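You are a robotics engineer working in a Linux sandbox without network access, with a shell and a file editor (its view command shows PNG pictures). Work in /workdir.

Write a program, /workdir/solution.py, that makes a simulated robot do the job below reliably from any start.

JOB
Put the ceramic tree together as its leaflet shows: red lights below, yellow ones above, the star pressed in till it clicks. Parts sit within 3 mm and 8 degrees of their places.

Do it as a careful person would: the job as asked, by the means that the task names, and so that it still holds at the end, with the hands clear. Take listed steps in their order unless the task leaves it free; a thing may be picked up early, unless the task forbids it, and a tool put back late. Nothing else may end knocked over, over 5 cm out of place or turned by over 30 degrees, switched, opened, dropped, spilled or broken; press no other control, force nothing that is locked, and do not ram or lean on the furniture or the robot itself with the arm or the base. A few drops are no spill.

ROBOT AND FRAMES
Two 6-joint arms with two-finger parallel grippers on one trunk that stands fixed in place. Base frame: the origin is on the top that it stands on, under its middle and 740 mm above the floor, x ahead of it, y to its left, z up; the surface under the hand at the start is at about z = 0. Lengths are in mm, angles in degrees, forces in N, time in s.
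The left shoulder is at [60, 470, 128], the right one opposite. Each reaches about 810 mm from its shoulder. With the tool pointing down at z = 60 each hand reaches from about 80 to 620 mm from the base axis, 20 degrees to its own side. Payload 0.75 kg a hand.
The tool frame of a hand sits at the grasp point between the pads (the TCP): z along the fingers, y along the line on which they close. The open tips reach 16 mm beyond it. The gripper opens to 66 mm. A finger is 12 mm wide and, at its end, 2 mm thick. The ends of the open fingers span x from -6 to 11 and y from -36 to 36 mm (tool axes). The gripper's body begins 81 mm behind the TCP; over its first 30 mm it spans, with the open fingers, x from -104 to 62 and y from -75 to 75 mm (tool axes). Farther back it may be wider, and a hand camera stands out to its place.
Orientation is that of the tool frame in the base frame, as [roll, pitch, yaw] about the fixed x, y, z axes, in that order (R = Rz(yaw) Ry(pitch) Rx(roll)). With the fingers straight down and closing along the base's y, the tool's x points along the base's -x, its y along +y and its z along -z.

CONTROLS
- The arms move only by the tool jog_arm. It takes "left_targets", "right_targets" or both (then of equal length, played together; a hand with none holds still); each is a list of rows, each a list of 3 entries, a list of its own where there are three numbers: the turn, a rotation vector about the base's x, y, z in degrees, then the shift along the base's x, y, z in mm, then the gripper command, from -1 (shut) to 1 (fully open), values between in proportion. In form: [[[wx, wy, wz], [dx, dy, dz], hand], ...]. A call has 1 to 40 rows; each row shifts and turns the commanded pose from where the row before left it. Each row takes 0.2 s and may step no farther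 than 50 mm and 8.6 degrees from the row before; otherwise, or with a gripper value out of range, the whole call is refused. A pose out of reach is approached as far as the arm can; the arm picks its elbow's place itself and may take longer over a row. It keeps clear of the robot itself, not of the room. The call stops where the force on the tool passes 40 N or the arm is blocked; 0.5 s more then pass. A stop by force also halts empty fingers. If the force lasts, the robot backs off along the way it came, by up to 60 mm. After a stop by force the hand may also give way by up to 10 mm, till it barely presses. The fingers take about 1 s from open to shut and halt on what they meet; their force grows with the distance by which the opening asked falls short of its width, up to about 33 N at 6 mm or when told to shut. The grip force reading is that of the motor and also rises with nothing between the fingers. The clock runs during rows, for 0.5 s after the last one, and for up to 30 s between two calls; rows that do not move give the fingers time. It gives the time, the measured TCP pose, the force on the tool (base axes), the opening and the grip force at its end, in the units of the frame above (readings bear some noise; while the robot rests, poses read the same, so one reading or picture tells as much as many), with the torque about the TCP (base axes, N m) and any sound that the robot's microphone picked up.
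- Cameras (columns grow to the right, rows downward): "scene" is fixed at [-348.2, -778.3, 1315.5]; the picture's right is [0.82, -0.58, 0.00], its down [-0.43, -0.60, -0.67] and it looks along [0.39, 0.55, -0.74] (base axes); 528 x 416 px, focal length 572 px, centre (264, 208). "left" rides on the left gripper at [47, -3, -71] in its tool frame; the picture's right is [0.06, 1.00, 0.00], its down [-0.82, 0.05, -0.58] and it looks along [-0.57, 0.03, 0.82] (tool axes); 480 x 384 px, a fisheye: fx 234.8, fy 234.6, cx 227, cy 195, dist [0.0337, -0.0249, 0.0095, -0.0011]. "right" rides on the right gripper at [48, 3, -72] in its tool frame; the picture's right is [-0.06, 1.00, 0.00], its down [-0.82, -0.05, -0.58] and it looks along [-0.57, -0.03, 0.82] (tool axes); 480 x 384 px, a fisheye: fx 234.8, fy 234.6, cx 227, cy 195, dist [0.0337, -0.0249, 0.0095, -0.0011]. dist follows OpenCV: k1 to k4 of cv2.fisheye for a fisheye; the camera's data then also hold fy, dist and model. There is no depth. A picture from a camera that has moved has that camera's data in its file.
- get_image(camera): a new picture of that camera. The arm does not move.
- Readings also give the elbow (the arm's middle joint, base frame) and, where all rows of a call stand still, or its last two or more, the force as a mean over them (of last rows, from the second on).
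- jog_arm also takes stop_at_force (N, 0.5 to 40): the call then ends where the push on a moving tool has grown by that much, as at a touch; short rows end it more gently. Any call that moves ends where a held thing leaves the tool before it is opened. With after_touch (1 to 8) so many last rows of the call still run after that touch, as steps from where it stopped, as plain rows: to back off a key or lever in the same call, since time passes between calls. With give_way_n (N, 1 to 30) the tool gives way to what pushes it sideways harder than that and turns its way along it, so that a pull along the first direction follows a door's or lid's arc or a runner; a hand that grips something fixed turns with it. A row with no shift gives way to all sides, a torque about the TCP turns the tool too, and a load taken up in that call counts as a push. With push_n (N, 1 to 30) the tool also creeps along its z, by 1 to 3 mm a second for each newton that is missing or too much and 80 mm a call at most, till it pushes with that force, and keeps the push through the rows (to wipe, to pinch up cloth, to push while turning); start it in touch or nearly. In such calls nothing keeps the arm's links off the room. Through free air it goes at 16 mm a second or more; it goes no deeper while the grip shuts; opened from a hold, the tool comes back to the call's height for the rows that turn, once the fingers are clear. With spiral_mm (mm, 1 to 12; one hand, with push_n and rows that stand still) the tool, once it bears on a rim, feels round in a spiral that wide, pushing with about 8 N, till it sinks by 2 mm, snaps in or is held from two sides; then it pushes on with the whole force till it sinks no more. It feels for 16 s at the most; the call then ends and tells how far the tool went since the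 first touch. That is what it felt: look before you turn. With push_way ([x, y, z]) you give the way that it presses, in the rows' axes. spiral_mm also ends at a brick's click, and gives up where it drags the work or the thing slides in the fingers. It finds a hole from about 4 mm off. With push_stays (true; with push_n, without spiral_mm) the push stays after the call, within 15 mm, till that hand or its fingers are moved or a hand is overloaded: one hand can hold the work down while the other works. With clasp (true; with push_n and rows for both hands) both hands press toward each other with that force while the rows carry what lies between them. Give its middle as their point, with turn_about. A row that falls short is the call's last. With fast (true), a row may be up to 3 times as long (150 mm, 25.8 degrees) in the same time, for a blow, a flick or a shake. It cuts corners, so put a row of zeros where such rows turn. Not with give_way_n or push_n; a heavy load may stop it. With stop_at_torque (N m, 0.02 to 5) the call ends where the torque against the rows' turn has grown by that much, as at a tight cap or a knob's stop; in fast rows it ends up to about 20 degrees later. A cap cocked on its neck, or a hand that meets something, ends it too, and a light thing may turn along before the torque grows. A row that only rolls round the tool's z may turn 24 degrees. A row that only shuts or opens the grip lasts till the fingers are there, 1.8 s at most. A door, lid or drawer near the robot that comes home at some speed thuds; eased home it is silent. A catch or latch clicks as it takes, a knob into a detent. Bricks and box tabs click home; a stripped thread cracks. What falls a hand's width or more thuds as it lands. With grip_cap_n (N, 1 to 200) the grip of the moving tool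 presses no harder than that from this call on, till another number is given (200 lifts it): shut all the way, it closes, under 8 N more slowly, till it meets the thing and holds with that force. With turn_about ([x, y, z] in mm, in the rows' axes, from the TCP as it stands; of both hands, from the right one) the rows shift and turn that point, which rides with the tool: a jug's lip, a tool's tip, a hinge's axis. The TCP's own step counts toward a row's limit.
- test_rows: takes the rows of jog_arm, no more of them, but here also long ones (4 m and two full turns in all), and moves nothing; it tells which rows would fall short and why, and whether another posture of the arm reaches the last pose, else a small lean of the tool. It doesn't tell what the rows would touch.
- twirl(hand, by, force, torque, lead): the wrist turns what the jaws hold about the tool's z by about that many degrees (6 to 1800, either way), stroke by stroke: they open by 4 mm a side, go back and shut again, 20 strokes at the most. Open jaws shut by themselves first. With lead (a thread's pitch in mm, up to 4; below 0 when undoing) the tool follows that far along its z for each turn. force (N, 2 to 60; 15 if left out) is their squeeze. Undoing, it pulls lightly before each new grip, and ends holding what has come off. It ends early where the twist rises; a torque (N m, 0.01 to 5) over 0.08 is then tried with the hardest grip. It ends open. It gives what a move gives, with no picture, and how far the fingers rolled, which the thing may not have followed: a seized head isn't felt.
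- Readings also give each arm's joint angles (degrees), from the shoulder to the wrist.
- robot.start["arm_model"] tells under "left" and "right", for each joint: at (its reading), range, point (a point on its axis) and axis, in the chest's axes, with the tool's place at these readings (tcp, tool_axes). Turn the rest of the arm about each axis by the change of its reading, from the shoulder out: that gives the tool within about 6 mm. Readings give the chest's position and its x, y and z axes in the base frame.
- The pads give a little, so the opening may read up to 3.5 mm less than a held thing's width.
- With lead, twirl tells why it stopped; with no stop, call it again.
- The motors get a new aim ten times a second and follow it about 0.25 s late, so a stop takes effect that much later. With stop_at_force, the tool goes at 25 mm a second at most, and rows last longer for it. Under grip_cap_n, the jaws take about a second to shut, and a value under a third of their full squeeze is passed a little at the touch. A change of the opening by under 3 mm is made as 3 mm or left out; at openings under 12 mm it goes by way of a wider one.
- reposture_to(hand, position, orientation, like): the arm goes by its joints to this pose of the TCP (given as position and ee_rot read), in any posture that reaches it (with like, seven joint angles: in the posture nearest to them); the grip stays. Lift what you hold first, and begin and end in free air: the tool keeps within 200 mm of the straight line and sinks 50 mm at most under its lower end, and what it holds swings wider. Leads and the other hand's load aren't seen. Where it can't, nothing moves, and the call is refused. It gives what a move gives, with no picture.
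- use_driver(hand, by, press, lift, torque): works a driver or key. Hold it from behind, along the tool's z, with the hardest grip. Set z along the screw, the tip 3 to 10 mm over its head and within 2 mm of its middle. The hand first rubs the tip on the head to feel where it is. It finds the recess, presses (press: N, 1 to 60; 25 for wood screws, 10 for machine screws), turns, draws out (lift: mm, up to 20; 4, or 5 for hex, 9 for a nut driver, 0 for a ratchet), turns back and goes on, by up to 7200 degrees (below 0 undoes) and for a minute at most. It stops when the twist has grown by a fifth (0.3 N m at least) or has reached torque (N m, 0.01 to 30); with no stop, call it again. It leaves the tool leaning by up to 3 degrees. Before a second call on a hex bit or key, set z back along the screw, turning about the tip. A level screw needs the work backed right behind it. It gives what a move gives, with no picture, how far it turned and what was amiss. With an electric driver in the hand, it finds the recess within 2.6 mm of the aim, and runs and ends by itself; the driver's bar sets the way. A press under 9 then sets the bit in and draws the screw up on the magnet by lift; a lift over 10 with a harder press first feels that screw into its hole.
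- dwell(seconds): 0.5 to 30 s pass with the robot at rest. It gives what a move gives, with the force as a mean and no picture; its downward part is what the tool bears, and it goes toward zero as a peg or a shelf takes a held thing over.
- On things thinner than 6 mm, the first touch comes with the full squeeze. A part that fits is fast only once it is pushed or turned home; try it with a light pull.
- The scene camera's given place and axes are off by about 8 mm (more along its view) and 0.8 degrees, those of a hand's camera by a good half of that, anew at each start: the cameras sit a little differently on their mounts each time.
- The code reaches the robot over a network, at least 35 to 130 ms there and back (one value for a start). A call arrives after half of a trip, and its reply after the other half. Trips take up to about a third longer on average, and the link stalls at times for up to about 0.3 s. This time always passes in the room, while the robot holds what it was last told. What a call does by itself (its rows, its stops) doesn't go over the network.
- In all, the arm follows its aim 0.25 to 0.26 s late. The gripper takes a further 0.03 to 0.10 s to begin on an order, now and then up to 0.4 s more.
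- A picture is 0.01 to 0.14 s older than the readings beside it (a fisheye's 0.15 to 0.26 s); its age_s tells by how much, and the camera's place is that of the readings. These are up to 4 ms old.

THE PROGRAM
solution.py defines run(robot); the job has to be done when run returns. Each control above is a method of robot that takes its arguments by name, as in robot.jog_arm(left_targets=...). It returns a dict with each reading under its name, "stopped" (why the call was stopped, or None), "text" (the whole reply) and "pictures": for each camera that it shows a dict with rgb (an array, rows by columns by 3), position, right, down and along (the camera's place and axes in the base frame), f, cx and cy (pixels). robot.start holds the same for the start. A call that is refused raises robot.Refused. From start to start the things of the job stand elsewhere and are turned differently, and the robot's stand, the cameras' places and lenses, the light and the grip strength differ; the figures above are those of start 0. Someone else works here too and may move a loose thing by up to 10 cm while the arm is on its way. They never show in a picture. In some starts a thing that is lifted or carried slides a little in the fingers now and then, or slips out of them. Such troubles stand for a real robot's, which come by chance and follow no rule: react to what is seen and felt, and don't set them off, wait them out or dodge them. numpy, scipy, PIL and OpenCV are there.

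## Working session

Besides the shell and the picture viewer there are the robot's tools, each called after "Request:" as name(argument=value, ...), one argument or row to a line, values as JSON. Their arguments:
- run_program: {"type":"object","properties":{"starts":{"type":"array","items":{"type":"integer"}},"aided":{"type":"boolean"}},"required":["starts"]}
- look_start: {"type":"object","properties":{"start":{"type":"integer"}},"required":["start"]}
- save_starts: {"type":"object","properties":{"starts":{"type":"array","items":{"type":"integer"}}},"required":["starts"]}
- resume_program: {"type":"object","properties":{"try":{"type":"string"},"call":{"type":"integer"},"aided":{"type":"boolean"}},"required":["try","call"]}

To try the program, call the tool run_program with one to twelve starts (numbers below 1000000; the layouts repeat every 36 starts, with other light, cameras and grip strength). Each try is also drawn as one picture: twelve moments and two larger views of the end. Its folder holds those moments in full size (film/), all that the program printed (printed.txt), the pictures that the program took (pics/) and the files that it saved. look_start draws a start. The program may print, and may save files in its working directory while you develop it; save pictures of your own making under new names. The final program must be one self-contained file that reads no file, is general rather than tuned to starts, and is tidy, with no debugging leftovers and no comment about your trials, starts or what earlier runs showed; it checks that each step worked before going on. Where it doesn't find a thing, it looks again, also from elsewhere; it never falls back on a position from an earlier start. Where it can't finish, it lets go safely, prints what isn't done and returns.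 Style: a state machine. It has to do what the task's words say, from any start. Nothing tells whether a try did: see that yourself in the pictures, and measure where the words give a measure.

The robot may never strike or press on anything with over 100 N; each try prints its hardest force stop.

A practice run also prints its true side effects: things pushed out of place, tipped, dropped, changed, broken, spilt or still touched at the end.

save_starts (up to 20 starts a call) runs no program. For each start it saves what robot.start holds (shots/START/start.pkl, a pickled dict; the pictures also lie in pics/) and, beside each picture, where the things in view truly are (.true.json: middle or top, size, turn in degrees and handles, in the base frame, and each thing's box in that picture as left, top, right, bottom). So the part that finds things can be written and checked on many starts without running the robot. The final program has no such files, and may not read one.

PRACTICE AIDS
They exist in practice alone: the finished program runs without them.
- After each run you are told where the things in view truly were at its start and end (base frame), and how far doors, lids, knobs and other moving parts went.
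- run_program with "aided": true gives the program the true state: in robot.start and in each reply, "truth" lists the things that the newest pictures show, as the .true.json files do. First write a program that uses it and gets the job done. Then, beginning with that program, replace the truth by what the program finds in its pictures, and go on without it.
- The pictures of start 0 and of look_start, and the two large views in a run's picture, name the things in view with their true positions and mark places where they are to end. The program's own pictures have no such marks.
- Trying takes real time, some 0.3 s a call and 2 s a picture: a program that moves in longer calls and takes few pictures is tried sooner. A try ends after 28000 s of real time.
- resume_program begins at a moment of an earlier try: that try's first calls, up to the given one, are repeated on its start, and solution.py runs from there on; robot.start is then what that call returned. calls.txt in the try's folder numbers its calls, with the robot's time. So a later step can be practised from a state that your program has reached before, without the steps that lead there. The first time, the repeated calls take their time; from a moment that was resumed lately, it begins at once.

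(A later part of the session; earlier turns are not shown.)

```bash
cd /workdir && cat src/d_finding.py src/e_arm.py
```

```text
# ----------------------------------------------------------------------------- finding parts

CELL = 3.0
CELLS = np.stack(np.meshgrid(np.arange(-90, 720, CELL), np.arange(-510, 780, CELL), indexing="ij"), -1)


def from_above(view, z, *masks):
    """Which cells of the level z the view shows, and the masks laid out on these cells."""
    pixels = view.project(np.dstack([CELLS, np.full(CELLS.shape[:2], z)]))
    seen = view.shows(pixels)
    return [seen] + [seen & (sample(mask.astype(np.float32), pixels) > 0.5) for mask in masks]


def share_within(cells, inner, outer):
    """For every cell, the share of set cells in a ring around it."""
    reach = int(outer / CELL)
    distance = CELL * np.hypot(*np.mgrid[-reach:reach + 1, -reach:reach + 1])
    kernel = ((distance >= inner) & (distance <= outer)).astype(np.float32)
    return cv2.filter2D(cells.astype(np.float32), -1, kernel / kernel.sum(), borderType=cv2.BORDER_CONSTANT)


def fit_any_scallop(view, shape, place, slack):
    """The best fit near this place, whichever way the scallops point."""
    fits = [Fit(view, shape, place @ turn(2, yaw), slack, (9, 6, 4, 2, 2))
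            for yaw in np.arange(4) * 90 / shape.count]
    return max(fits, key=lambda fit: fit.quality)


def find_scalloped(view, shape, z=0.0):
    """Fit of the base or of a tier that stands at the height z somewhere in the view, or None."""
    colour = view.colour("white") if shape is BASE else grow(grow(view.colour("green"), 5), -4)
    seen, coloured = from_above(view, z + 12, colour)
    disc, halo = (0, 0.9 * shape.radius), (1.1 * shape.radius, 1.1 * shape.radius + 15)
    inside, outside = (share_within(coloured, *zone) / (share_within(seen, *zone) + 1e-3) for zone in (disc, halo))
    score = (inside - outside) * (share_within(seen, *disc) > 0.55)
    for _ in range(3):
        if score.max() < 0.45:
            break
        peak = CELLS[np.unravel_index(score.argmax(), score.shape)]
        around = length(CELLS - peak) < shape.radius
        x, y = CELLS[around & (score > score.max() - 0.03)].mean(0)
        fit = fit_any_scallop(view, shape, shift(x, y, z), (8, 8, 12, 2, 2, 6))
        if fit.quality > (0.9 if shape is BASE else 0.78):
            return fit
        score[around] = 0
    return None


def find_hole(view, place, reach):
    """Middle of the socket's dark hole in the plane of this pose and near it, and how clear it is (0 to 1)."""
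    pitch, margin = 0.25, 16
    steps = pitch * np.arange(-int(reach / pitch) - margin, int(reach / pitch) + margin + 1)
    plane = np.dstack([*np.meshgrid(steps, steps, indexing="ij"), np.zeros((len(steps),) * 2)])
    pixels = view.project(carry(place, plane))
    seen = view.shows(pixels).astype(np.float32)
    shade = np.log(sample(view.rgb, pixels)[..., 1] + 30)
    distance = pitch * np.hypot(*np.mgrid[-margin:margin + 1, -margin:margin + 1])
    means, shares = [], []
    for inner, outer in ((0, 2.4), (2.8, 4.0)):
        kernel = np.clip((outer - distance) / pitch, 0, 1) * (distance >= inner)
        share, total = (cv2.matchTemplate(image, (kernel / kernel.sum()).astype(np.float32), cv2.TM_CCORR)
                        for image in (seen, shade * seen))
        means.append(total / (share + 1e-6))
        shares.append(share)
    contrast = (means[1] - means[0]) * (np.minimum(*shares) > 0.8)
    crest = np.maximum(contrast - 0.85 * contrast.max(), 0) + 1e-12
    middle = (plane[margin:-margin, margin:-margin] * crest[..., None]).sum((0, 1)) / crest.sum()
    return carry(place, middle), contrast.max()


def tenon_contrast(view, pose):
    """How strongly the picture shows the base's square tenon at this pose."""
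    across = np.arange(-3, 3.01, 0.5)
    side = np.dstack(np.broadcast_arrays(TENON_WIDTH / 2 + across[:, None], np.linspace(-12, 12, 13), BASE.height))
    contrasts = []
    for yaw in range(0, 360, 90):
        pixels = view.project(carry(pose @ turn(2, yaw), side))
        if view.shows(pixels).all():
            profile = np.median(np.diff(sample(view.rgb, pixels)[..., 2], axis=0), axis=1)
            contrasts.append(np.sqrt(np.abs(profile).sum()))
    return np.mean(contrasts) / 5 if len(contrasts) > 1 else 0.0


def squared_up(fit):
    """The fitted pose, turned by whole scallops till its x lies across a face of the tenon; None if unclear."""
    view, shape = fit.view, fit.shape
    if shape is SMALL:
        return fit.pose
    poses = [fit.pose @ turn(2, yaw) for yaw in np.arange(0, 89, 360 / shape.count)]
    if shape is BASE:
        scores = [tenon_contrast(view, pose) for pose in poses]
    else:
        scores = [np.mean([find_hole(view, pose @ shift(*socket), 2)[1] for socket in shape.sockets]) for pose in poses]
    second, best = np.sort(scores)[-2:]
    return poses[np.argmax(scores)] if best > 1.4 * second + 0.05 else None


def centroid(mask):
    moments = cv2.moments(mask.astype(np.uint8), True)
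    return np.array([moments["m10"], moments["m01"]]) / max(moments["m00"], 1)


def peg_blobs(view, shape):
    """Masks of the blobs on wood that have about this peg's colour and size, each with its place."""
    count, labels, stats, middles = cv2.connectedComponentsWithStats(view.colour(shape.colour).astype(np.uint8))
    wood = view.colour("wood")
    for label in range(1, count):
        place = view.on_level(middles[label], 7 if shape is STAR else 17)
        distance = length(place - view.camera[:3, 3])
        area = stats[label, cv2.CC_STAT_AREA] * (distance / view.lens.focal[0]) ** 2
        if distance < 560 and shape.area[0] < area < shape.area[1]:
            blob = labels == label
            surround = grow(blob, 5) & ~grow(blob, 2)
            if wood[surround].mean() > 0.55:
                yield blob, place


def resting_guesses(view, shape, blob, place):
    """The peg's resting poses, standing or lying, with the best match to the blob first."""
    rests = [turn(2, yaw) @ shape.lying for yaw in range(0, 360, 12)] + [np.eye(4)] * (shape is not STAR)
    guesses = []
    for rest in rests:
        middle = carry(rest, shape.middle)
        pose = shift(*(place - middle)[:2]) @ rest
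        for _ in range(2):
            outline = view.silhouette(shape, pose) & ~view.mask
            seen, drawn = view.on_level(np.array([[centroid(blob), centroid(outline)]]), middle[2])[0]
            pose = shift(*seen - drawn) @ pose
        guesses.append(((outline & blob).sum() / (outline | blob).sum(), pose))
    return [pose for _, pose in sorted(guesses, key=lambda guess: -guess[0])]


def fit_peg(view, shape, blob, place):
    """The best fit of a resting peg to this blob."""
    fits = [Fit(view, shape, pose, (3, 3, 0.5, 0.5, 0.5, 8), (7, 5, 3, 2))
            for pose in resting_guesses(view, shape, blob, place)[:8]]
    return max(fits, key=lambda fit: fit.quality)


def convincing(fit):
    return fit.quality > (0.65 if fit.shape is STAR else 0.72)


def refit(views, shape, pose):
    """Fit of a part that is still within a few millimetres of this pose, or None."""
    if isinstance(shape, Scalloped):
        fit = Fit(views[-1], shape, pose, (4, 4, 2, 0.5, 0.5, 4), (8, 5, 3, 2))
    else:
        if len(views) > 1:
            raised = Fit(views, shape, pose, (3, 3, 5, 0.5, 0.5, 6), (9, 6, 4, 2)).pose
            pose = raised if raised[2, 3] - pose[2, 3] > 3 else pose
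        fit = Fit(views[-1], shape, pose, (2, 2, 0.3, 0.5, 0.5, 6), (8, 5, 3, 2))
    return fit if convincing(fit) else None


def find_again(view, shape, pose):
    """Fit of a part that has been moved from this pose, turned as little from it as its shape allows; or None."""
    if isinstance(shape, Peg):
        fits = [fit_peg(view, shape, blob, place) for blob, place in peg_blobs(view, shape)
                if length(place - carry(pose, shape.middle)) < 25]
        return max(filter(convincing, fits), key=lambda fit: fit.quality, default=None)
    fit = find_scalloped(view, shape, pose[2, 3])
    return fit and refit([view], shape, upright(turned_like(fit, pose), pose[2, 3]))


def turned_like(fit, pose):
    """The fitted pose, turned by whole scallops to head most nearly as this pose does."""
    gap = heading(pose[:, 0]) - heading(fit.pose[:, 0])
    return fit.pose @ turn(2, gap - wrap(gap, 360 / fit.shape.count))


def fit_load(view, shape, in_hand):
    """The held part's pose in the tool's frame, which is near this one unless it has slid."""
    fit = Fit(view, shape, in_hand, (1.5, 0.5, 1.5, 1, 3, 1.5), (8, 5, 3, 2), True)
    if not convincing(fit):
        slid = [shift(*PADS + (x, 0, z)) @ turn(1, angle) @ shift(*-PADS) @ in_hand
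                for x in (-4, 0, 4) for z in (0, 4) for angle in (-16, -8, 0, 8, 16)]
        fits = [Fit(view, shape, guess, (3, 0.5, 3, 1, 6, 1.5), (9, 6, 3, 2), True) for guess in slid]
        fit = max([fit] + fits, key=lambda fit: fit.quality)
    return fit.pose if fit.quality > 0.5 else in_hand


def calibrate(calibration, views):
    """Calibrate the arms on the base and the tiers that these views show; return the poses of those."""
    landmarks, used = [], set()
    for view in views * 2:
        for shape in (BASE, LARGE, MEDIUM, SMALL):
            fit = None if (view, shape) in used else find_scalloped(view, shape)
            if fit is None:
                continue
            used.add((view, shape))
            middle = shift(*shape.middle)
            known = [index for other, index in landmarks if other is shape
                     and length((calibration.landmarks[index] - fit.pose)[:2, 3]) < 45]
            index = known[-1] if known else calibration.add_landmark(upright(fit.pose, 0) @ middle)
            landmarks.append((shape, index))
            fit = Fit(view, shape, turned_like(fit, calibration.landmarks[index]), (9, 9, 9, 5, 5, 5), (3, 2))
            calibration.add_sighting(view.arm.side, view.joints, index, view.arm.mount @ fit.in_camera @ middle,
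                                     fit.information)
            calibration.solve()
    return {shape: upright(calibration.landmarks[index], 0) for shape, index in sorted(landmarks, key=landmarks.count)}


# --------------------------------------------------------------------------------------- arm

class Trouble(Exception):
    """A step has not gone as planned."""


def read_pose(reply, side):
    pose = shift(*reply[side + "_position"])
    pose[:3, :3] = Rotation.from_euler("xyz", reply[side + "_ee_rot"], degrees=True).as_matrix()
    return pose


def paced(side, corners):
    """Joint angles, one set for each row, along the straight legs between these sets; slow at both ends."""
    dense = np.concatenate([between(a, b, 12) for a, b in zip(corners, corners[1:])])
    tools = forward(side, dense)
    strides = np.c_[length(np.diff(tools[:, :3, 3], axis=0)) / 30,
                    length(twist(tools[1:] @ inverse(tools[:-1]))[:, 3:]) / 6, np.abs(np.diff(dense, axis=0)) / 6]
    progress = np.r_[0, np.cumsum(strides.max(1) + 1e-9)]
    times = np.linspace(0, 1, int(1.6 * progress[-1]) + 2)[1:]
    marks = progress[-1] * (times - 0.6 * np.sin(2 * np.pi * times) / (2 * np.pi))
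    return np.stack([np.interp(marks, progress, angles) for angles in dense.T], -1)


class Arm:
    """One arm with its gripper and its camera."""

    PLAY = np.array([0.12, 0.45, 0.3, 0.14, 0.1, 0.1])  # how far each joint trails its command
    FULL_OPENING = 66.0

    def __init__(self, robot, side, calibration):
        self.robot, self.side, self.calibration = robot, side, calibration
        self.load, self.grip, self.play = None, 1.0, np.zeros(6)
        self.take_reading(robot.start)
        picture = robot.start["pictures"][side]
        camera = shift(*picture["position"])
        camera[:3, :3] = Rotation.from_matrix(np.c_[picture["right"], picture["down"], picture["along"]]).as_matrix()
        self.lens, self.white_balance = Lens(picture), np.ones(3)
        self.mount = inverse(read_pose(robot.start, side)) @ camera

    def take_reading(self, reply):
        self.reply = reply
        self.joints = backward(self.side, read_pose(reply, self.side))
        self.opening = reply[self.side + "_opening"]

    def tool_at(self, joints):
        return self.calibration.tool_at(self.side, joints)

    def joints_for(self, tool):
        return self.calibration.joints_for(self.side, tool)

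    @property
    def tool(self):
        return self.tool_at(self.joints)

    def look(self):
        return View(self, self.robot.get_image(camera=self.side)["pictures"][self.side]["rgb"])

    def adjust_camera(self, views):
        """Find the camera's true seat from the fingers in these views, and its colour cast from the table."""
        wood = np.concatenate([view.raw[:150][~view.mask[:150]] for view in views]) + 1.0
        wood = wood[wood[:, 0] > 60]
        blueness = wood[:, 2] / wood[:, 0]
        self.white_balance = 180 * WOOD / np.median(wood[blueness < np.percentile(blueness, 70)], 0)
        fits = [Fit(view, Fingers(view.opening), np.eye(4), (4, 4, 6, 0.4, 0.4, 0.4), (24, 16, 10, 6, 3, 2), True)
                for view in views]
        self.mount = inverse(max(fits, key=lambda fit: fit.quality).in_camera)
        for view in views:
            view.develop()

    def behind_load(self):
        """Mask of what the load hides from the camera."""
        if self.load is None:
            return np.zeros(self.lens.size, bool)
        return grow(self.lens.silhouette(self.load.shape, inverse(self.mount) @ self.load.in_hand), 3)

    def would_see(self, tools, points):
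        """The share of the points that the camera has in free sight from each of these tool poses."""
        pixels = self.lens.project(carry(inverse(tools @ self.mount), points))
        return self.lens.shows(pixels, self.lens.behind_fingers(self.mount, self.opening) | self.behind_load()).mean(-1)

    def still(self, count):
        return [[[0, 0, 0], [0, 0, 0], self.grip]] * count

    def jog(self, rows, **options):
        self.take_reading(self.robot.jog_arm(**{self.side + "_targets": rows}, **options))
        return self.reply

    def set_opening(self, width):
        self.grip = float(np.clip(2 * width / self.FULL_OPENING - 1, -1, 1))
        self.jog(self.still(3))

    def follow(self, path):
        """Move through these joint angles, one set for each row, making up for the joints' play."""
        start, play, rows = self.joints, self.play, []
        command = forward(self.side, start + play)
        for joints, step in zip(path, np.diff(np.r_[[start], path], axis=0)):
            play = np.where(np.abs(step) > 0.04, np.sign(step) * self.PLAY, play)
            aim = forward(self.side, joints + play)
            spin, move = twist(aim @ inverse(command))[3:].round(1), (aim - command)[:3, 3].round(1)
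            rows.append([spin.tolist(), move.tolist(), self.grip])
            command = np.c_[(nudge(np.r_[0, 0, 0, spin]) @ command)[:, :3], command[:, 3] + np.r_[move, 0]]
        rows += self.still(2)
        for first in range(0, len(rows), 40):
            stopped = self.jog(rows[first:first + 40])["stopped"]
            if stopped:
                self.play = np.zeros(6)
                raise Trouble(f"the {self.side} arm stopped: {stopped}")
        trailing = np.clip(backward(self.side, command) - self.joints, -self.PLAY, self.PLAY)
        self.play = np.where(np.abs(self.joints - start) > 3, play, trailing)

    def slide(self, tool):
        """Move the tool straight to this pose."""
        start = self.tool
        gap = twist(inverse(start) @ tool)
        corners = self.joints_for(start @ nudge(between(np.zeros(6), gap, 2 + int(length(gap[:3]) / 15))))
        self.follow(paced(self.side, np.clip(corners, JOINT_MIN - 4, JOINT_MAX + 4)))

    def rise(self, height):
        self.slide(shift(z=height) @ self.tool)

    def settle(self, tool, point=np.zeros(3), across=0.6, up=1.2, tries=6):
        """Slide to the pose and correct till this point of the tool is that near to its place."""
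        for _ in range(tries):
            self.slide(tool)
            error = carry(self.tool, point) - carry(tool, point)
            if length(error[:2]) < across and abs(error[2]) < up:
                return
        if length(error) > 3 + across + up:
            raise Trouble(f"the {self.side} arm falls short by {length(error):.0f} mm")

    def lower(self, tool, stride, firmness=3.0):
        """Step straight down to the pose, or till the hand is held up; tell how far it stays above."""
        pressed = 0.0
        for _ in range(30):
            aim = max(self.tool[2, 3] - tool[2, 3] - stride, 0.0)
            self.slide(shift(z=aim) @ tool)
            above = self.tool[2, 3] - tool[2, 3]
            pressed = max(pressed + above - aim, 0.0) if above - aim > 0.7 else 0.0
            if pressed > firmness or above < 0.7:
                break
        if pressed > 2:
            self.rise(pressed - 1)
        return above
```

```bash
cd /workdir && cat src/f_room.py src/g_planner.py
```

```text
# -------------------------------------------------------------------------------------- room

class Part:
    """A part of the tree, and what is known about it."""

    def __init__(self, shape, pose, seen_from=0.0):
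        self.shape, self.pose, self.seen_from = shape, pose, seen_from
        self.in_hand = None  # its pose in the tool's frame while it is held
        self.squared = False  # whether its pose tells which way its tenon faces
        self.mounted = shape is BASE
        self.failures = 0

    @property
    def middle(self):
        return carry(self.pose, self.shape.middle)

    @property
    def lies(self):
        return lean(self.pose) > 45


def cell_of(points):
    """Row and column of the cell under each point."""
    index = np.clip((points[..., :2] - CELLS[0, 0]) / CELL + 0.5, 0, np.array(CELLS.shape[:2]) - 1).astype(int)
    return index[..., 0], index[..., 1]


def footprint(points):
    corners = np.stack(cell_of(points)[::-1], -1).astype(np.int32)
    return cv2.fillConvexPoly(np.zeros(CELLS.shape[:2], np.uint8), cv2.convexHull(corners), 1) > 0


class Room:
    """The parts, and the heights of everything else around them."""

    TIMBER_HEIGHT, CLUTTER_HEIGHT, LEAFLET_SLOPE, LEAFLET_HEIGHT = 18, 55, 2.0, 280
    NEAREST_LEAFLET, NEAREST_WALL = 470, 625

    def __init__(self):
        self.parts = []
        self.bare, self.timber = np.zeros((2,) + CELLS.shape[:2], bool)
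        self.false_places = []
        self.wall = self.NEAREST_WALL

    def part(self, shape):
        return next((part for part in self.parts if part.shape is shape), None)

    def loose(self, shape):
        return [part for part in self.parts if part.shape is shape and not part.mounted and part.in_hand is None]

    def discard(self, part):
        """Forget a part that was seen wrongly, and take no blob there for one again."""
        self.parts.remove(part)
        self.false_places.append((part.shape, part.middle))

    def note(self, view):
        self.note_table(view)
        behind = np.zeros(view.lens.size, bool)
        for part in self.parts:
            if part.in_hand is None and (part.mounted or isinstance(part.shape, Scalloped)):
                behind |= view.silhouette(part.shape, part.pose)
        for shape in (RED, YELLOW, STAR):
            self.note_pegs(view, shape, grow(behind, 4))

    def note_table(self, view):
        near = length(CELLS - view.camera[:2, 3]) < 1.3 * view.camera[2, 3]
        _, table, timber = from_above(view, 0, grow(view.colour("table"), -1), view.colour("timber"))
        self.bare &= ~grow(grow(near & timber, -5), 4)
        self.bare |= near & grow(grow(table, -2), 2)
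        self.timber |= near & timber

    def note_pegs(self, view, shape, behind):
        """Add the pegs of this shape that the view shows, and drop those whose place it shows empty."""
        unseen, eye = self.loose(shape), view.camera[:3, 3]
        for blob, place in peg_blobs(view, shape):
            doubted = any(other is shape and length(place - at) < 20 for other, at in self.false_places)
            if doubted or behind[blob].mean() > 0.6 or place[1] < -330 or place[0] < -20:
                continue
            distance = length(place - eye)
            part = min(self.loose(shape), key=lambda part: length(part.middle - place), default=None)
            if part is None or length((part.middle - place)[:2]) > 10 + 0.03 * max(distance, part.seen_from):
                part = Part(shape, None, np.inf)
                self.parts.append(part)
            if distance < 0.8 * part.seen_from:
                part.pose, part.seen_from = resting_guesses(view, shape, blob, place)[0], distance
            unseen = [other for other in unseen if other is not part]
        coloured = view.colour(shape.colour)
        for part in unseen:
            around = grow(view.silhouette(shape, part.pose), 4)
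            in_sight = view.shows(view.project(part.middle[None])).all() and not (around & (view.mask | behind)).any()
            if in_sight and length(part.middle - eye) < 330 and coloured[around].mean() < 0.03:
                self.parts.remove(part)

    def heights(self, without=None):
        """For every cell, the height of what stands on it."""
        x, y = np.moveaxis(CELLS, -1, 0)
        standing = [part for part in self.parts if part.in_hand is None]
        free = self.bare.copy()
        for part in standing:
            free |= grow(footprint(carry(part.pose, np.concatenate(part.shape.pieces))), 5)
        free = grow(grow(free, 3), -3)
        heights = np.where(free, 0, np.where(grow(self.timber, 3), self.TIMBER_HEIGHT, self.CLUTTER_HEIGHT))
        leaflet_foot = median_filter(np.where(free, x, self.NEAREST_LEAFLET).max(0), 21)
        heights = np.maximum(heights, np.minimum(self.LEAFLET_SLOPE * (x - leaflet_foot), self.LEAFLET_HEIGHT))
        self.wall = max([self.wall] + [part.pose[1, 3] + part.shape.radius + 10 for part in standing])
        heights[(y > self.wall) | (length(CELLS) < 30)] = 1000
        for shoulder in SHOULDERS.values():
            heights[length(CELLS - shoulder[:2]) < 50] = 160
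        for part in standing:
            for piece in part.shape.pieces if part is not without else []:
                corners = carry(part.pose, piece)
                heights = np.maximum(heights, footprint(corners) * corners[:, 2].max())
        return heights.astype(np.float32)


# ---------------------------------------------------------------------------------- planning

HOVER = 45.0


def hand_points(opening):
    """Points on the outside of the hand, in the tool's frame."""
    fingers = [(x, side * (opening / 2 + thickness), 16 - back) for back in (0, 6, 13, 22, 34, 50, 72)
               for side in (-1, 1) for thickness in (0, 2 + 0.43 * back)
               for x in np.linspace(-1 - 0.36 * back, 9 + 0.2 * back, 3)]
    body = [(x, y, z) for z, count in ((-81, 7), (-111, 3))
            for x in np.linspace(-104, 62, count) for y in np.linspace(-75, 75, count)]
    camera = [(x, y, -60) for x in (30, 68) for y in (-22, 0, 22)]
    return np.array(fingers + body + camera)


def loaded_hand_points(arm):
    points = hand_points(arm.opening)
    if arm.load is None:
        return points
    return np.r_[points, carry(arm.load.in_hand, np.concatenate(arm.load.shape.pieces[:3])[::3])]


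def holds_of(part):
    """The tool's poses, in the part's frame, for taking it as it rests, and how awkward each one is."""
    grip = part.shape.grip
    if part.lies:
        foot = shift(*carry(part.pose, (0, 0, grip.lying))[:2], 1.5) @ turn(2, heading(part.pose[:, 2]))
        yaws, tilts = (0, 180), (-40, -30, -15, 0, 15, 30, 40, 50)
    else:
        foot = upright(part.pose) @ shift(z=grip.standing)
        yaws, tilts = np.arange(0, 360, grip.step), (-25, -12, 0, 12, 25, 40)
    holds, costs = [], []
    for tilt in tilts:
        height = 5 * abs(np.sin(np.radians(tilt))) + 3.5 * np.cos(np.radians(tilt))
        holds += [inverse(part.pose) @ foot @ shift(z=height) @ hand_down(yaw, tilt) @ shift(*-PADS) for yaw in yaws]
        costs += [(tilt / (30 if tilt > 0 else 20)) ** 2 / 2] * len(yaws)
    return np.array(holds), np.array(costs)


class Planner:
    """Chooses an arm's poses and ways by how near they come to its limits and to the things around."""

    MARGINS = ((0, 0), (2, 4), (5, 12), (9, 22))  # in cells sideways and in mm upward
    MARGIN_COSTS = np.array([10.0, 1.2, 0.3, 0.06])
    AROUND_LINKS = np.array([(0, 0, -42), (45, 0, 0), (-45, 0, 0), (0, 45, 0), (0, -45, 0)])
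    RELAY_COST = 4.0

    def __init__(self, room, without=None):
        heights = room.heights(without)
        self.clearance = CELL * cv2.distanceTransform((heights == 0).astype(np.uint8), cv2.DIST_L2, 5)
        self.maps = np.dstack([cv2.dilate(heights + np.float32(rise) * (heights > 0), disc(cells))
                               for cells, rise in self.MARGINS])

    def crowding(self, arm, joints, points, sag=0.0):
        """A cost for each set of joint angles, from the arm's links and from these points of its tool."""
        elbow, wrist, _ = links(arm.side, joints)
        centres = np.concatenate([carry(elbow, [(-ELBOW_OFFSET, 0, 0), (0, 0, 0)]),
                                  between(elbow[:, :3, 3], wrist[:, :3, 3], 5)[1:].swapaxes(0, 1)], 1)
        points = np.concatenate([carry(arm.tool_at(joints), np.r_[points, self.AROUND_LINKS - [0, 0, 150]]),
                                 (centres[:, :, None] + self.AROUND_LINKS).reshape(len(joints), -1, 3)], 1)
        return np.sqrt((self.maps[cell_of(points)] > points[..., 2:] - sag).sum(1)) @ self.MARGIN_COSTS

    def cost(self, arm, tools, points):
        joints = arm.joints_for(tools)
        costs = strain(joints)
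        possible = np.isfinite(costs)
        if possible.any():
            costs[possible] += self.crowding(arm, joints[possible], points)
        return costs

    def visit(self, arm, shape, tools):
        """A cost for going down to each of these poses with the fingers just open around the shape."""
        points = hand_points(shape.grip.width + shape.grip.spare)
        return self.cost(arm, tools, points) + strain(arm.joints_for(shift(z=HOVER) @ tools))

    def pick(self, arm, part):
        """The arm's possible holds on the part, with their costs."""
        holds, costs = holds_of(part)
        costs = costs + self.visit(arm, part.shape, part.pose @ holds)
        return holds[np.isfinite(costs)], costs[np.isfinite(costs)]

    def place(self, arm, shape, poses, holds):
        """A cost for every pose (rows) and every hold (columns); a hand that points upward is shunned."""
        tools = poses[:, None] @ holds
        return self.visit(arm, shape, tools) + 4 * np.square(np.maximum(tools[..., 2, 2] + 0.6, 0))

    def direct(self, arm, part, seats, holds, costs):
        """The cost and the hold of the cheapest way for this arm to bring the part to one of its seats."""
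        totals = costs + self.place(arm, part.shape, seats, holds).min(0)
        return totals.min(), holds[totals.argmin()]

    def free_spots(self, shape, arms):
        """Spots on the bare table with room for the shape, and within easy reach of the arms."""
        awkward = np.max([np.abs(length(CELLS - SHOULDERS[arm.side][:2]) - 420) for arm in arms], 0)
        merit = np.minimum(self.clearance - shape.radius, 45) - np.maximum(awkward - 100, 0) / 3
        merit[(self.clearance < shape.radius + 6) | (CELLS[..., 0] < 110)] = -np.inf
        for _ in range(14):
            if merit.max() > -np.inf:
                spot = CELLS[np.unravel_index(merit.argmax(), merit.shape)]
                merit[length(CELLS - spot) < 35] = -np.inf
                yield spot

    def relay(self, giver, taker, part, seats, holds, costs):
        """The cost, the giver's hold and the resting pose of the cheapest way with a stop on the table."""
        shape = part.shape
        rest = shape.lying if part.lies else np.eye(4)
        rest = shift(*-carry(rest, shape.middle)[:2]) @ rest
        later_holds, later_costs = holds_of(Part(shape, rest))
        later_costs = later_costs + self.place(taker, shape, seats, later_holds).min(0)
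        rests = np.array([shift(*spot) @ turn(2, yaw) @ rest
                          for spot in self.free_spots(shape, (giver, taker)) for yaw in range(0, 360, 20)])
        if not len(rests):
            return np.inf, None, None
        now, later = np.argsort(costs)[:8], np.argsort(later_costs)[:16]
        giving = costs[now] + self.place(giver, shape, rests, holds[now])
        taking = later_costs[later] + self.place(taker, shape, rests, later_holds[later])
        room = self.clearance[cell_of(carry(rests, [shape.middle])[:, 0])] - shape.radius
        totals = self.RELAY_COST + giving.min(1) + taking.min(1) + 12 / room
        best = totals.argmin()
        return totals[best], holds[now][giving[best].argmin()], rests[best]

    def viewpoint(self, arm, points, distance, earlier=()):
        """The cost and the tool's pose for a slanting look at the points, unlike the earlier poses."""
        middle = points.mean(0)
        bearing, slant, aside, tilt = (grid.ravel() for grid in np.meshgrid(
            np.arange(0, 360, 20), (22, 35, 48), (-60, -30, 0, 30, 60), (-12, 0, 15, 30)))
        eyes = middle + distance * (turn(2, bearing) @ turn(1, -slant))[:, :3, 2]
        tools = hand_down(bearing + aside, tilt)
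        tools[:, :3, 3] = eyes - tools[:, :3, :3] @ arm.mount[:3, 3]
        off_axis = np.degrees(np.arccos(((tools @ arm.mount)[:, :3, 2] * (middle - eyes) / distance).sum(1).clip(-1, 1)))
        sight = middle + (eyes - middle)[:, None] * np.linspace(0.15, 0.8, 12)[:, None]
        costs = (self.cost(arm, tools, loaded_hand_points(arm)) + 6 * (1 - arm.would_see(tools, points))
                 + 0.3 * ((slant - 35) / 13) ** 2 + 0.4 * (off_axis / 30) ** 2
                 + 3 * (self.maps[..., 1][cell_of(sight)] > sight[..., 2])[:, 2:].any(1)
                 + np.abs(arm.joints_for(tools) - arm.joints).max(1) / 150)
        for tool in earlier:
            costs += 4 * np.exp(-(length(eyes - carry(tool, arm.mount[:3, 3])) / (0.6 * distance)) ** 2)
        return costs.min(), tools[costs.argmin()]

    def way(self, arm, tool):
        """Joint angles, one set for each row, to this pose: up as far as needed, across, and down."""
        start, points, best = arm.tool, loaded_hand_points(arm), (np.inf, None)
        for rise in (0, 25, 50, 80, 120, 170, 230):
            level = min(start[2, 3], tool[2, 3]) + rise
            corners = np.array([shift(z=share * max(level - pose[2, 3], 0)) @ pose
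                                for pose, shares in ((start, (0, 0.5, 1)), (tool, (1, 0.5, 0))) for share in shares])
            corners = np.clip(arm.joints_for(corners), JOINT_MIN, JOINT_MAX)
            path = paced(arm.side, np.r_[[arm.joints], corners[1:]])
            dense = np.concatenate([between(a, b, 3)[1:] for a, b in zip(np.r_[[arm.joints], path], path)])
            cost = self.crowding(arm, dense, points, sag=12).sum() + 0.25 * len(path)
            best = min(best, (cost, path), key=lambda option: option[0])
        return best[1]
```

```bash
cd /workdir && cat src/h_job.py
```

```text
# --------------------------------------------------------------------------------------- job

class Step:
    """One place of the tree: which shape goes there, on which carrier, and where in the carrier's frame."""

    def __init__(self, shape, carrier, socket=None):
        self.shape, self.carrier, self.socket = shape, carrier, socket
        self.seat = shift(z=carrier.platform) if socket is None else shift(*socket) @ shift(z=-STEM_LENGTH)
        self.part, self.troubles = None, 0


def leaflet_steps():
    return [Step(LARGE, BASE), *(Step(RED, LARGE, socket) for socket in LARGE.sockets),
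            Step(MEDIUM, LARGE), *(Step(YELLOW, MEDIUM, socket) for socket in MEDIUM.sockets),
            Step(SMALL, MEDIUM), Step(STAR, SMALL, SMALL.sockets[0])]


class Plan(NamedTuple):
    cost: float
    arm: Arm
    part: Part
    hold: np.ndarray


class Builder:
    """The state machine. Every state is a method that returns the next state."""

    PARKING = {"left": (300, 500, 310), "right": (300, -500, 310)}
    SURVEY = {"right": [(300, -120, 280, 135, 5), (280, -130, 290, 0, 8), (370, -130, 290, 0, 30), (300, -40, 270, 65, 22)],
              "left": [(280, 170, 290, 0, 8), (370, 170, 290, 0, 30), (310, 130, 280, -125, 10),
                       (340, 330, 280, -165, 0), (280, 470, 290, 0, 8), (370, 470, 290, 0, 30)]}
    MOST_TROUBLES = 12

    def __init__(self, robot):
        self.robot, self.calibration, self.room = robot, Calibration(), Room()
        self.arms = {side: Arm(robot, side, self.calibration) for side in SHOULDERS}
        self.steps = leaflet_steps()
        self.arm, self.step, self.plan, self.first_view = None, self.steps[0], None, None

    def run(self):
        state = self.survey
        while state:
            try:
                state = state()
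            except (Trouble, self.robot.Refused) as trouble:
                print(f"{self.step.shape.name}: {trouble}")
                state = self.recover

    # ----- states

    def survey(self):
        """Look over the table with both hands, calibrate them, and note the parts and the clutter."""
        views = []
        for side in ("left", "right"):
            arm, own = self.use(self.arms[side]), []
            for x, y, z, yaw, tilt in self.SURVEY[side]:
                self.travel(shift(x, y, z) @ hand_down(yaw, tilt))
                own.append(arm.look())
            arm.adjust_camera(own)
            views += own
        for shape, pose in calibrate(self.calibration, views).items():
            self.room.parts.append(Part(shape, pose))
        for view in views:
            self.room.note(view)
        return self.choose

    def choose(self):
        """Take up the first open step, and choose the part and the arm for it."""
        step = next((step for step in self.steps if step.part is None), None)
        if step is None:
            return self.finish
        self.step = step
        if self.carrier is None or not self.room.loose(step.shape):
            return self.search
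        if not self.carrier.squared:
            self.use(self.arms["left"])
            self.locate(self.carrier)
        self.plan = min(map(self.plan_for, self.room.loose(step.shape)), key=lambda plan: plan.cost)
        if self.plan.arm is None:
            raise Trouble("no hand can bring it to its place")
        return self.inspect

    def search(self):
        """Look round the table from near by, till the missing part turns up."""
        shape = self.step.carrier if self.carrier is None else self.step.shape
        places = [np.array([x, y, 15.0]) for x in (130, 300, 470) for y in range(-220, 700, 170)]
        self.room.false_places.clear()
        while places:
            places.sort(key=lambda place: -length(place - self.arm.tool[:3, 3]))
            place = places.pop()
            self.use(self.arms["left" if place[1] > -100 else "right"])
            distance = 260 + 20 * (self.step.troubles % 4)
            self.travel(Planner(self.room).viewpoint(self.arm, place[None], distance)[1])
            view = self.look()
            fit = find_scalloped(view, shape) if isinstance(shape, Scalloped) else None
            if fit:
                self.room.parts.append(Part(shape, upright(fit.pose, 0)))
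            if fit or self.room.loose(shape):
                return self.choose
        self.step.troubles += 3
        raise Trouble(f"found no {shape.name}")

    def inspect(self):
        """Measure the chosen part from near by, and plan anew with what was seen."""
        arm, part = self.use(self.plan.arm), self.plan.part
        self.first_view = self.locate(part)
        self.plan = self.plan_for(part)
        return self.grasp if self.plan.arm is arm else self.choose

    def grasp(self):
        arm, part, grip = self.arm, self.plan.part, self.step.shape.grip
        self.travel(shift(z=HOVER) @ part.pose @ self.plan.hold)
        if not self.confirm(part, [self.first_view, self.look()]):
            raise Trouble("it is no longer where it was")
        tool = part.pose @ self.plan.hold
        arm.set_opening(grip.width + grip.spare)
        arm.settle(shift(z=32) @ tool, PADS, across=1.2, up=3)
        arm.settle(shift(z=6) @ tool, PADS, across=0.8, up=3, tries=2)
        if arm.lower(tool, 6) > 3:
            raise Trouble("the fingers met something on the way down")
        arm.set_opening(0)
        if not -4 < arm.opening - grip.width < 2.5:
            raise Trouble(f"the fingers closed to {arm.opening:.0f} mm")
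        in_hand = inverse(arm.tool) @ part.pose
        part.in_hand = shift(y=-carry(in_hand, part.shape.middle)[1]) @ in_hand
        arm.load = part
        arm.rise(HOVER)
        self.look()
        return self.deliver

    def deliver(self):
        """Decide whether the held part goes to the tree or to a stop on the table."""
        plan = self.plan_for(self.arm.load)
        if plan.part is None:
            return self.set_down
        return self.stack if self.step.socket is None else self.insert

    def set_down(self):
        arm, part = self.arm, self.arm.load
        planner, held = Planner(self.room), (inverse(part.in_hand)[None], np.zeros(1))
        _, _, rest = min((planner.relay(arm, taker, part, self.seats(), *held) for taker in self.arms.values()),
                         key=lambda option: option[0])
        if rest is None:
            raise Trouble("there is no room to set it down")
        self.travel(shift(z=HOVER) @ rest @ inverse(part.in_hand))
        self.look()
        tool = rest @ inverse(part.in_hand)
        arm.settle(shift(z=6) @ tool, part.in_hand[:3, 3], across=1.5, up=2)
        arm.lower(shift(z=-7) @ tool, 2, firmness=2)
        self.let_go()
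        part.pose, part.seen_from = shift(z=rest[2, 3] - part.pose[2, 3]) @ part.pose, 0.0
        return self.choose

    def stack(self):
        """Lower the held tier on to its carrier's tenon."""
        arm, part = self.arm, self.arm.load
        self.locate(self.carrier)
        for _ in range(1 if part.shape.square else 2):
            seat = self.best_seat()
            self.travel(shift(z=HOVER) @ seat @ inverse(part.in_hand))
            self.look()
            tool = seat @ inverse(part.in_hand)
            arm.settle(shift(z=TENON_HEIGHT + 6) @ tool, part.in_hand[:3, 3], across=0.5, up=2)
            above = arm.lower(shift(z=-8) @ tool, 3.5) - 8
            if abs(above) < 3.5:
                self.let_go()
                return self.check
            arm.rise(HOVER - above)
            if not part.shape.square:
                self.step.seat = self.step.seat @ turn(2, 45)
        raise Trouble(f"it came to rest {above:.0f} mm above its seat")

    def insert(self):
        """Put the held peg's stem into its socket."""
        arm, part, carrier = self.arm, self.arm.load, self.carrier
        self.travel(shift(z=HOVER + STEM_LENGTH) @ self.best_seat() @ inverse(part.in_hand))
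        if not self.confirm(carrier, [self.look()]):
            self.locate(carrier)
            return self.deliver
        seat = self.aim_at_socket(self.best_seat())
        before, tool = carrier.pose, seat @ inverse(part.in_hand)
        arm.settle(shift(z=STEM_LENGTH + 3.5) @ tool, part.in_hand[:3, 3], across=0.35, up=1.5)
        above = arm.lower(shift(z=STEM_LENGTH - 4.5) @ tool, 8)
        view = self.look()
        tipped = Fit(view, carrier.shape, before, (1, 1, 1, 3, 3, 1)).pose
        sunk = (carry(before, self.step.socket) - carry(tipped, self.step.socket))[2]
        if above > 2.5 or sunk > 1.8:
            raise Trouble("the stem missed the socket")
        arm.lower(shift(z=1) @ tool, 5)
        self.let_go()
        return self.check

    def check(self):
        """See that the part stays in its seat."""
        part = self.plan.part
        self.step.part, part.mounted, part.squared = part, True, True
        self.confirm(part, [self.look()], alone=True)
        return self.choose

    def recover(self):
        """Get the hand clear, find out whether it still holds its part, and go on from there."""
        self.step.troubles += 1
        arm = self.arm
        if self.plan and self.plan.part:
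            self.plan.part.failures += 1
        try:
            if arm.load and arm.opening < arm.load.shape.grip.width - 5:
                print(f"the {arm.load.shape.name} has slipped out of the fingers")
                self.room.parts.remove(arm.load)
                arm.load = None
            if arm.load is None and arm.grip < 0.99:
                arm.set_opening(self.step.shape.grip.width + self.step.shape.grip.spare)
            arm.rise(np.clip(300 - arm.tool[2, 3], 0, 30))
            if arm.load is None:
                arm.set_opening(Arm.FULL_OPENING)
        except (Trouble, self.robot.Refused) as trouble:
            print(f"while backing off: {trouble}")
        if self.step.troubles > self.MOST_TROUBLES:
            return None
        return self.deliver if arm.load else self.choose

    def finish(self):
        self.park(self.arm)
        print("The tree is put together.")

    # ----- what the states share

    @property
    def carrier(self):
        return self.room.part(self.step.carrier)

    def seats(self):
        """The poses that the step's part may have on the tree."""
        turns = np.arange(0, 360, 15 if self.step.shape in (RED, YELLOW) else 90)
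        return self.carrier.pose @ self.step.seat @ turn(2, turns)

    def best_seat(self):
        arm, seats = self.arm, self.seats()
        tools = seats @ inverse(arm.load.in_hand)
        costs = Planner(self.room).place(arm, arm.load.shape, seats, inverse(arm.load.in_hand)[None])[:, 0]
        if not np.isfinite(costs).any():
            raise Trouble("its place is out of reach")
        return seats[np.argmin(costs + np.abs(arm.joints_for(tools) - arm.joints).max(1) / 200)]

    def plan_for(self, part):
        """The cheapest way to bring the part to the tree."""
        planner, seats = Planner(self.room, without=part), self.seats()
        if part.in_hand is None:
            picks = {arm: planner.pick(arm, part) for arm in self.arms.values()}
            picks = {arm: pick for arm, pick in picks.items() if len(pick[0])}
        else:
            picks = {self.arm: (inverse(part.in_hand)[None], np.zeros(1))}
        plans = [Plan(np.inf, None, None, None)]
        for arm, pick in picks.items():
            cost, hold = planner.direct(arm, part, seats, *pick)
            plans.append(Plan(cost + part.failures, arm, part, hold))
        if min(plan.cost for plan in plans) > planner.RELAY_COST + 1 + part.failures:
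            for arm, pick in picks.items():
                for taker in self.arms.values():
                    cost, hold, _ = planner.relay(arm, taker, part, seats, *pick)
                    plans.append(Plan(cost + part.failures, arm, part if part.in_hand is None else None, hold))
        return min(plans, key=lambda plan: plan.cost)

    def use(self, arm):
        """Go on with this arm, once the other is out of its way."""
        if arm is not self.arm:
            self.park(next(other for other in self.arms.values() if other is not arm))
        self.arm = arm
        return arm

    def park(self, arm):
        self.arm = arm
        self.travel(shift(*self.PARKING[arm.side]) @ hand_down(0, 8))

    def travel(self, tool):
        self.arm.follow(Planner(self.room).way(self.arm, tool))

    def let_go(self):
        arm, part = self.arm, self.arm.load
        part.pose, part.in_hand, arm.load = arm.tool @ part.in_hand, None, None
        arm.set_opening(part.shape.grip.width + part.shape.grip.spare)
        arm.rise(HOVER)
        arm.set_opening(Arm.FULL_OPENING)

    def look(self):
        """Take a picture; measure the load in it, and note what it shows of the table."""
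        view, load = self.arm.look(), self.arm.load
        if load:
            if self.arm.opening < load.shape.grip.width - 5:
                raise Trouble("the hand is empty")
            load.in_hand = fit_load(view, load.shape, load.in_hand)
            view.develop()
        self.room.note(view)
        return view

    def move(self, part, pose, alone=False):
        """Take note of a part's new pose; the whole tree goes with a mounted part."""
        change = pose @ inverse(part.pose)
        for other in self.room.parts:
            if other is part or part.mounted and other.mounted and not alone:
                other.pose = change @ other.pose
        part.seen_from = 0.0

    def confirm(self, part, views, alone=False):
        """Measure the part anew; tell whether it is still about where it was."""
        fit = refit(views, part.shape, part.pose) if part in self.room.parts else None
        if fit:
            self.move(part, fit.pose, alone)
        return fit is not None

    def locate(self, part):
        """Look at the part, from new sides if need be, till its pose is certain; return that view."""
        shape, earlier = part.shape, []
        for attempt in range(5):
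            points = carry(part.pose, np.concatenate(shape.pieces[:2])[::4])
            distance = (150 + shape.radius) * (1 + 0.15 * attempt)
            earlier.append(Planner(self.room).viewpoint(self.arm, points, distance, earlier)[1])
            self.travel(earlier[-1])
            view = self.look()
            if part not in self.room.parts:
                raise Trouble(f"the {shape.name} is no longer where it was")
            fit = refit([view], shape, part.pose)
            if fit is None:
                fit = find_again(view, shape, part.pose)
                part.squared &= fit is None or (part.mounted and shape is not BASE)
            if fit:
                square = fit.pose if part.squared or isinstance(shape, Peg) else squared_up(fit)
                self.move(part, fit.pose if square is None else square)
                if square is not None:
                    part.squared = True
                    return view
        if not part.mounted:
            self.room.discard(part)
        raise Trouble(f"cannot make out the {shape.name}")

    def aim_at_socket(self, seat):
        """Hover where the camera sees the socket's hole, and return the seat as measured there."""
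        arm, part, carrier = self.arm, self.arm.load, self.carrier
        rim = carry(seat, ring(4.5, STEM_LENGTH, 16))
        ahead = unit((rim.mean(0) - carry(seat @ inverse(part.in_hand), arm.mount[:3, 3]))[:2])
        hovers = np.array([shift(*ahead * forth, STEM_LENGTH + up) @ seat @ inverse(part.in_hand)
                           for up, forth in ((14, 0), (14, 4), (16, 8), (22, 12), (16, -12), (22, -18))])
        arm.settle(hovers[arm.would_see(hovers, rim).argmax()], across=1.5, up=2)
        view, in_carrier = self.look(), inverse(carrier.pose) @ seat
        self.confirm(carrier, [view])
        hole, contrast = find_hole(view, carrier.pose @ shift(*self.step.socket), 3)
        seat = carrier.pose @ in_carrier
        if contrast < 0.3:
            raise Trouble("cannot make out the socket")
        return shift(*hole - carry(carrier.pose, self.step.socket)) @ seat


def run(robot):
    Builder(robot).run()
```

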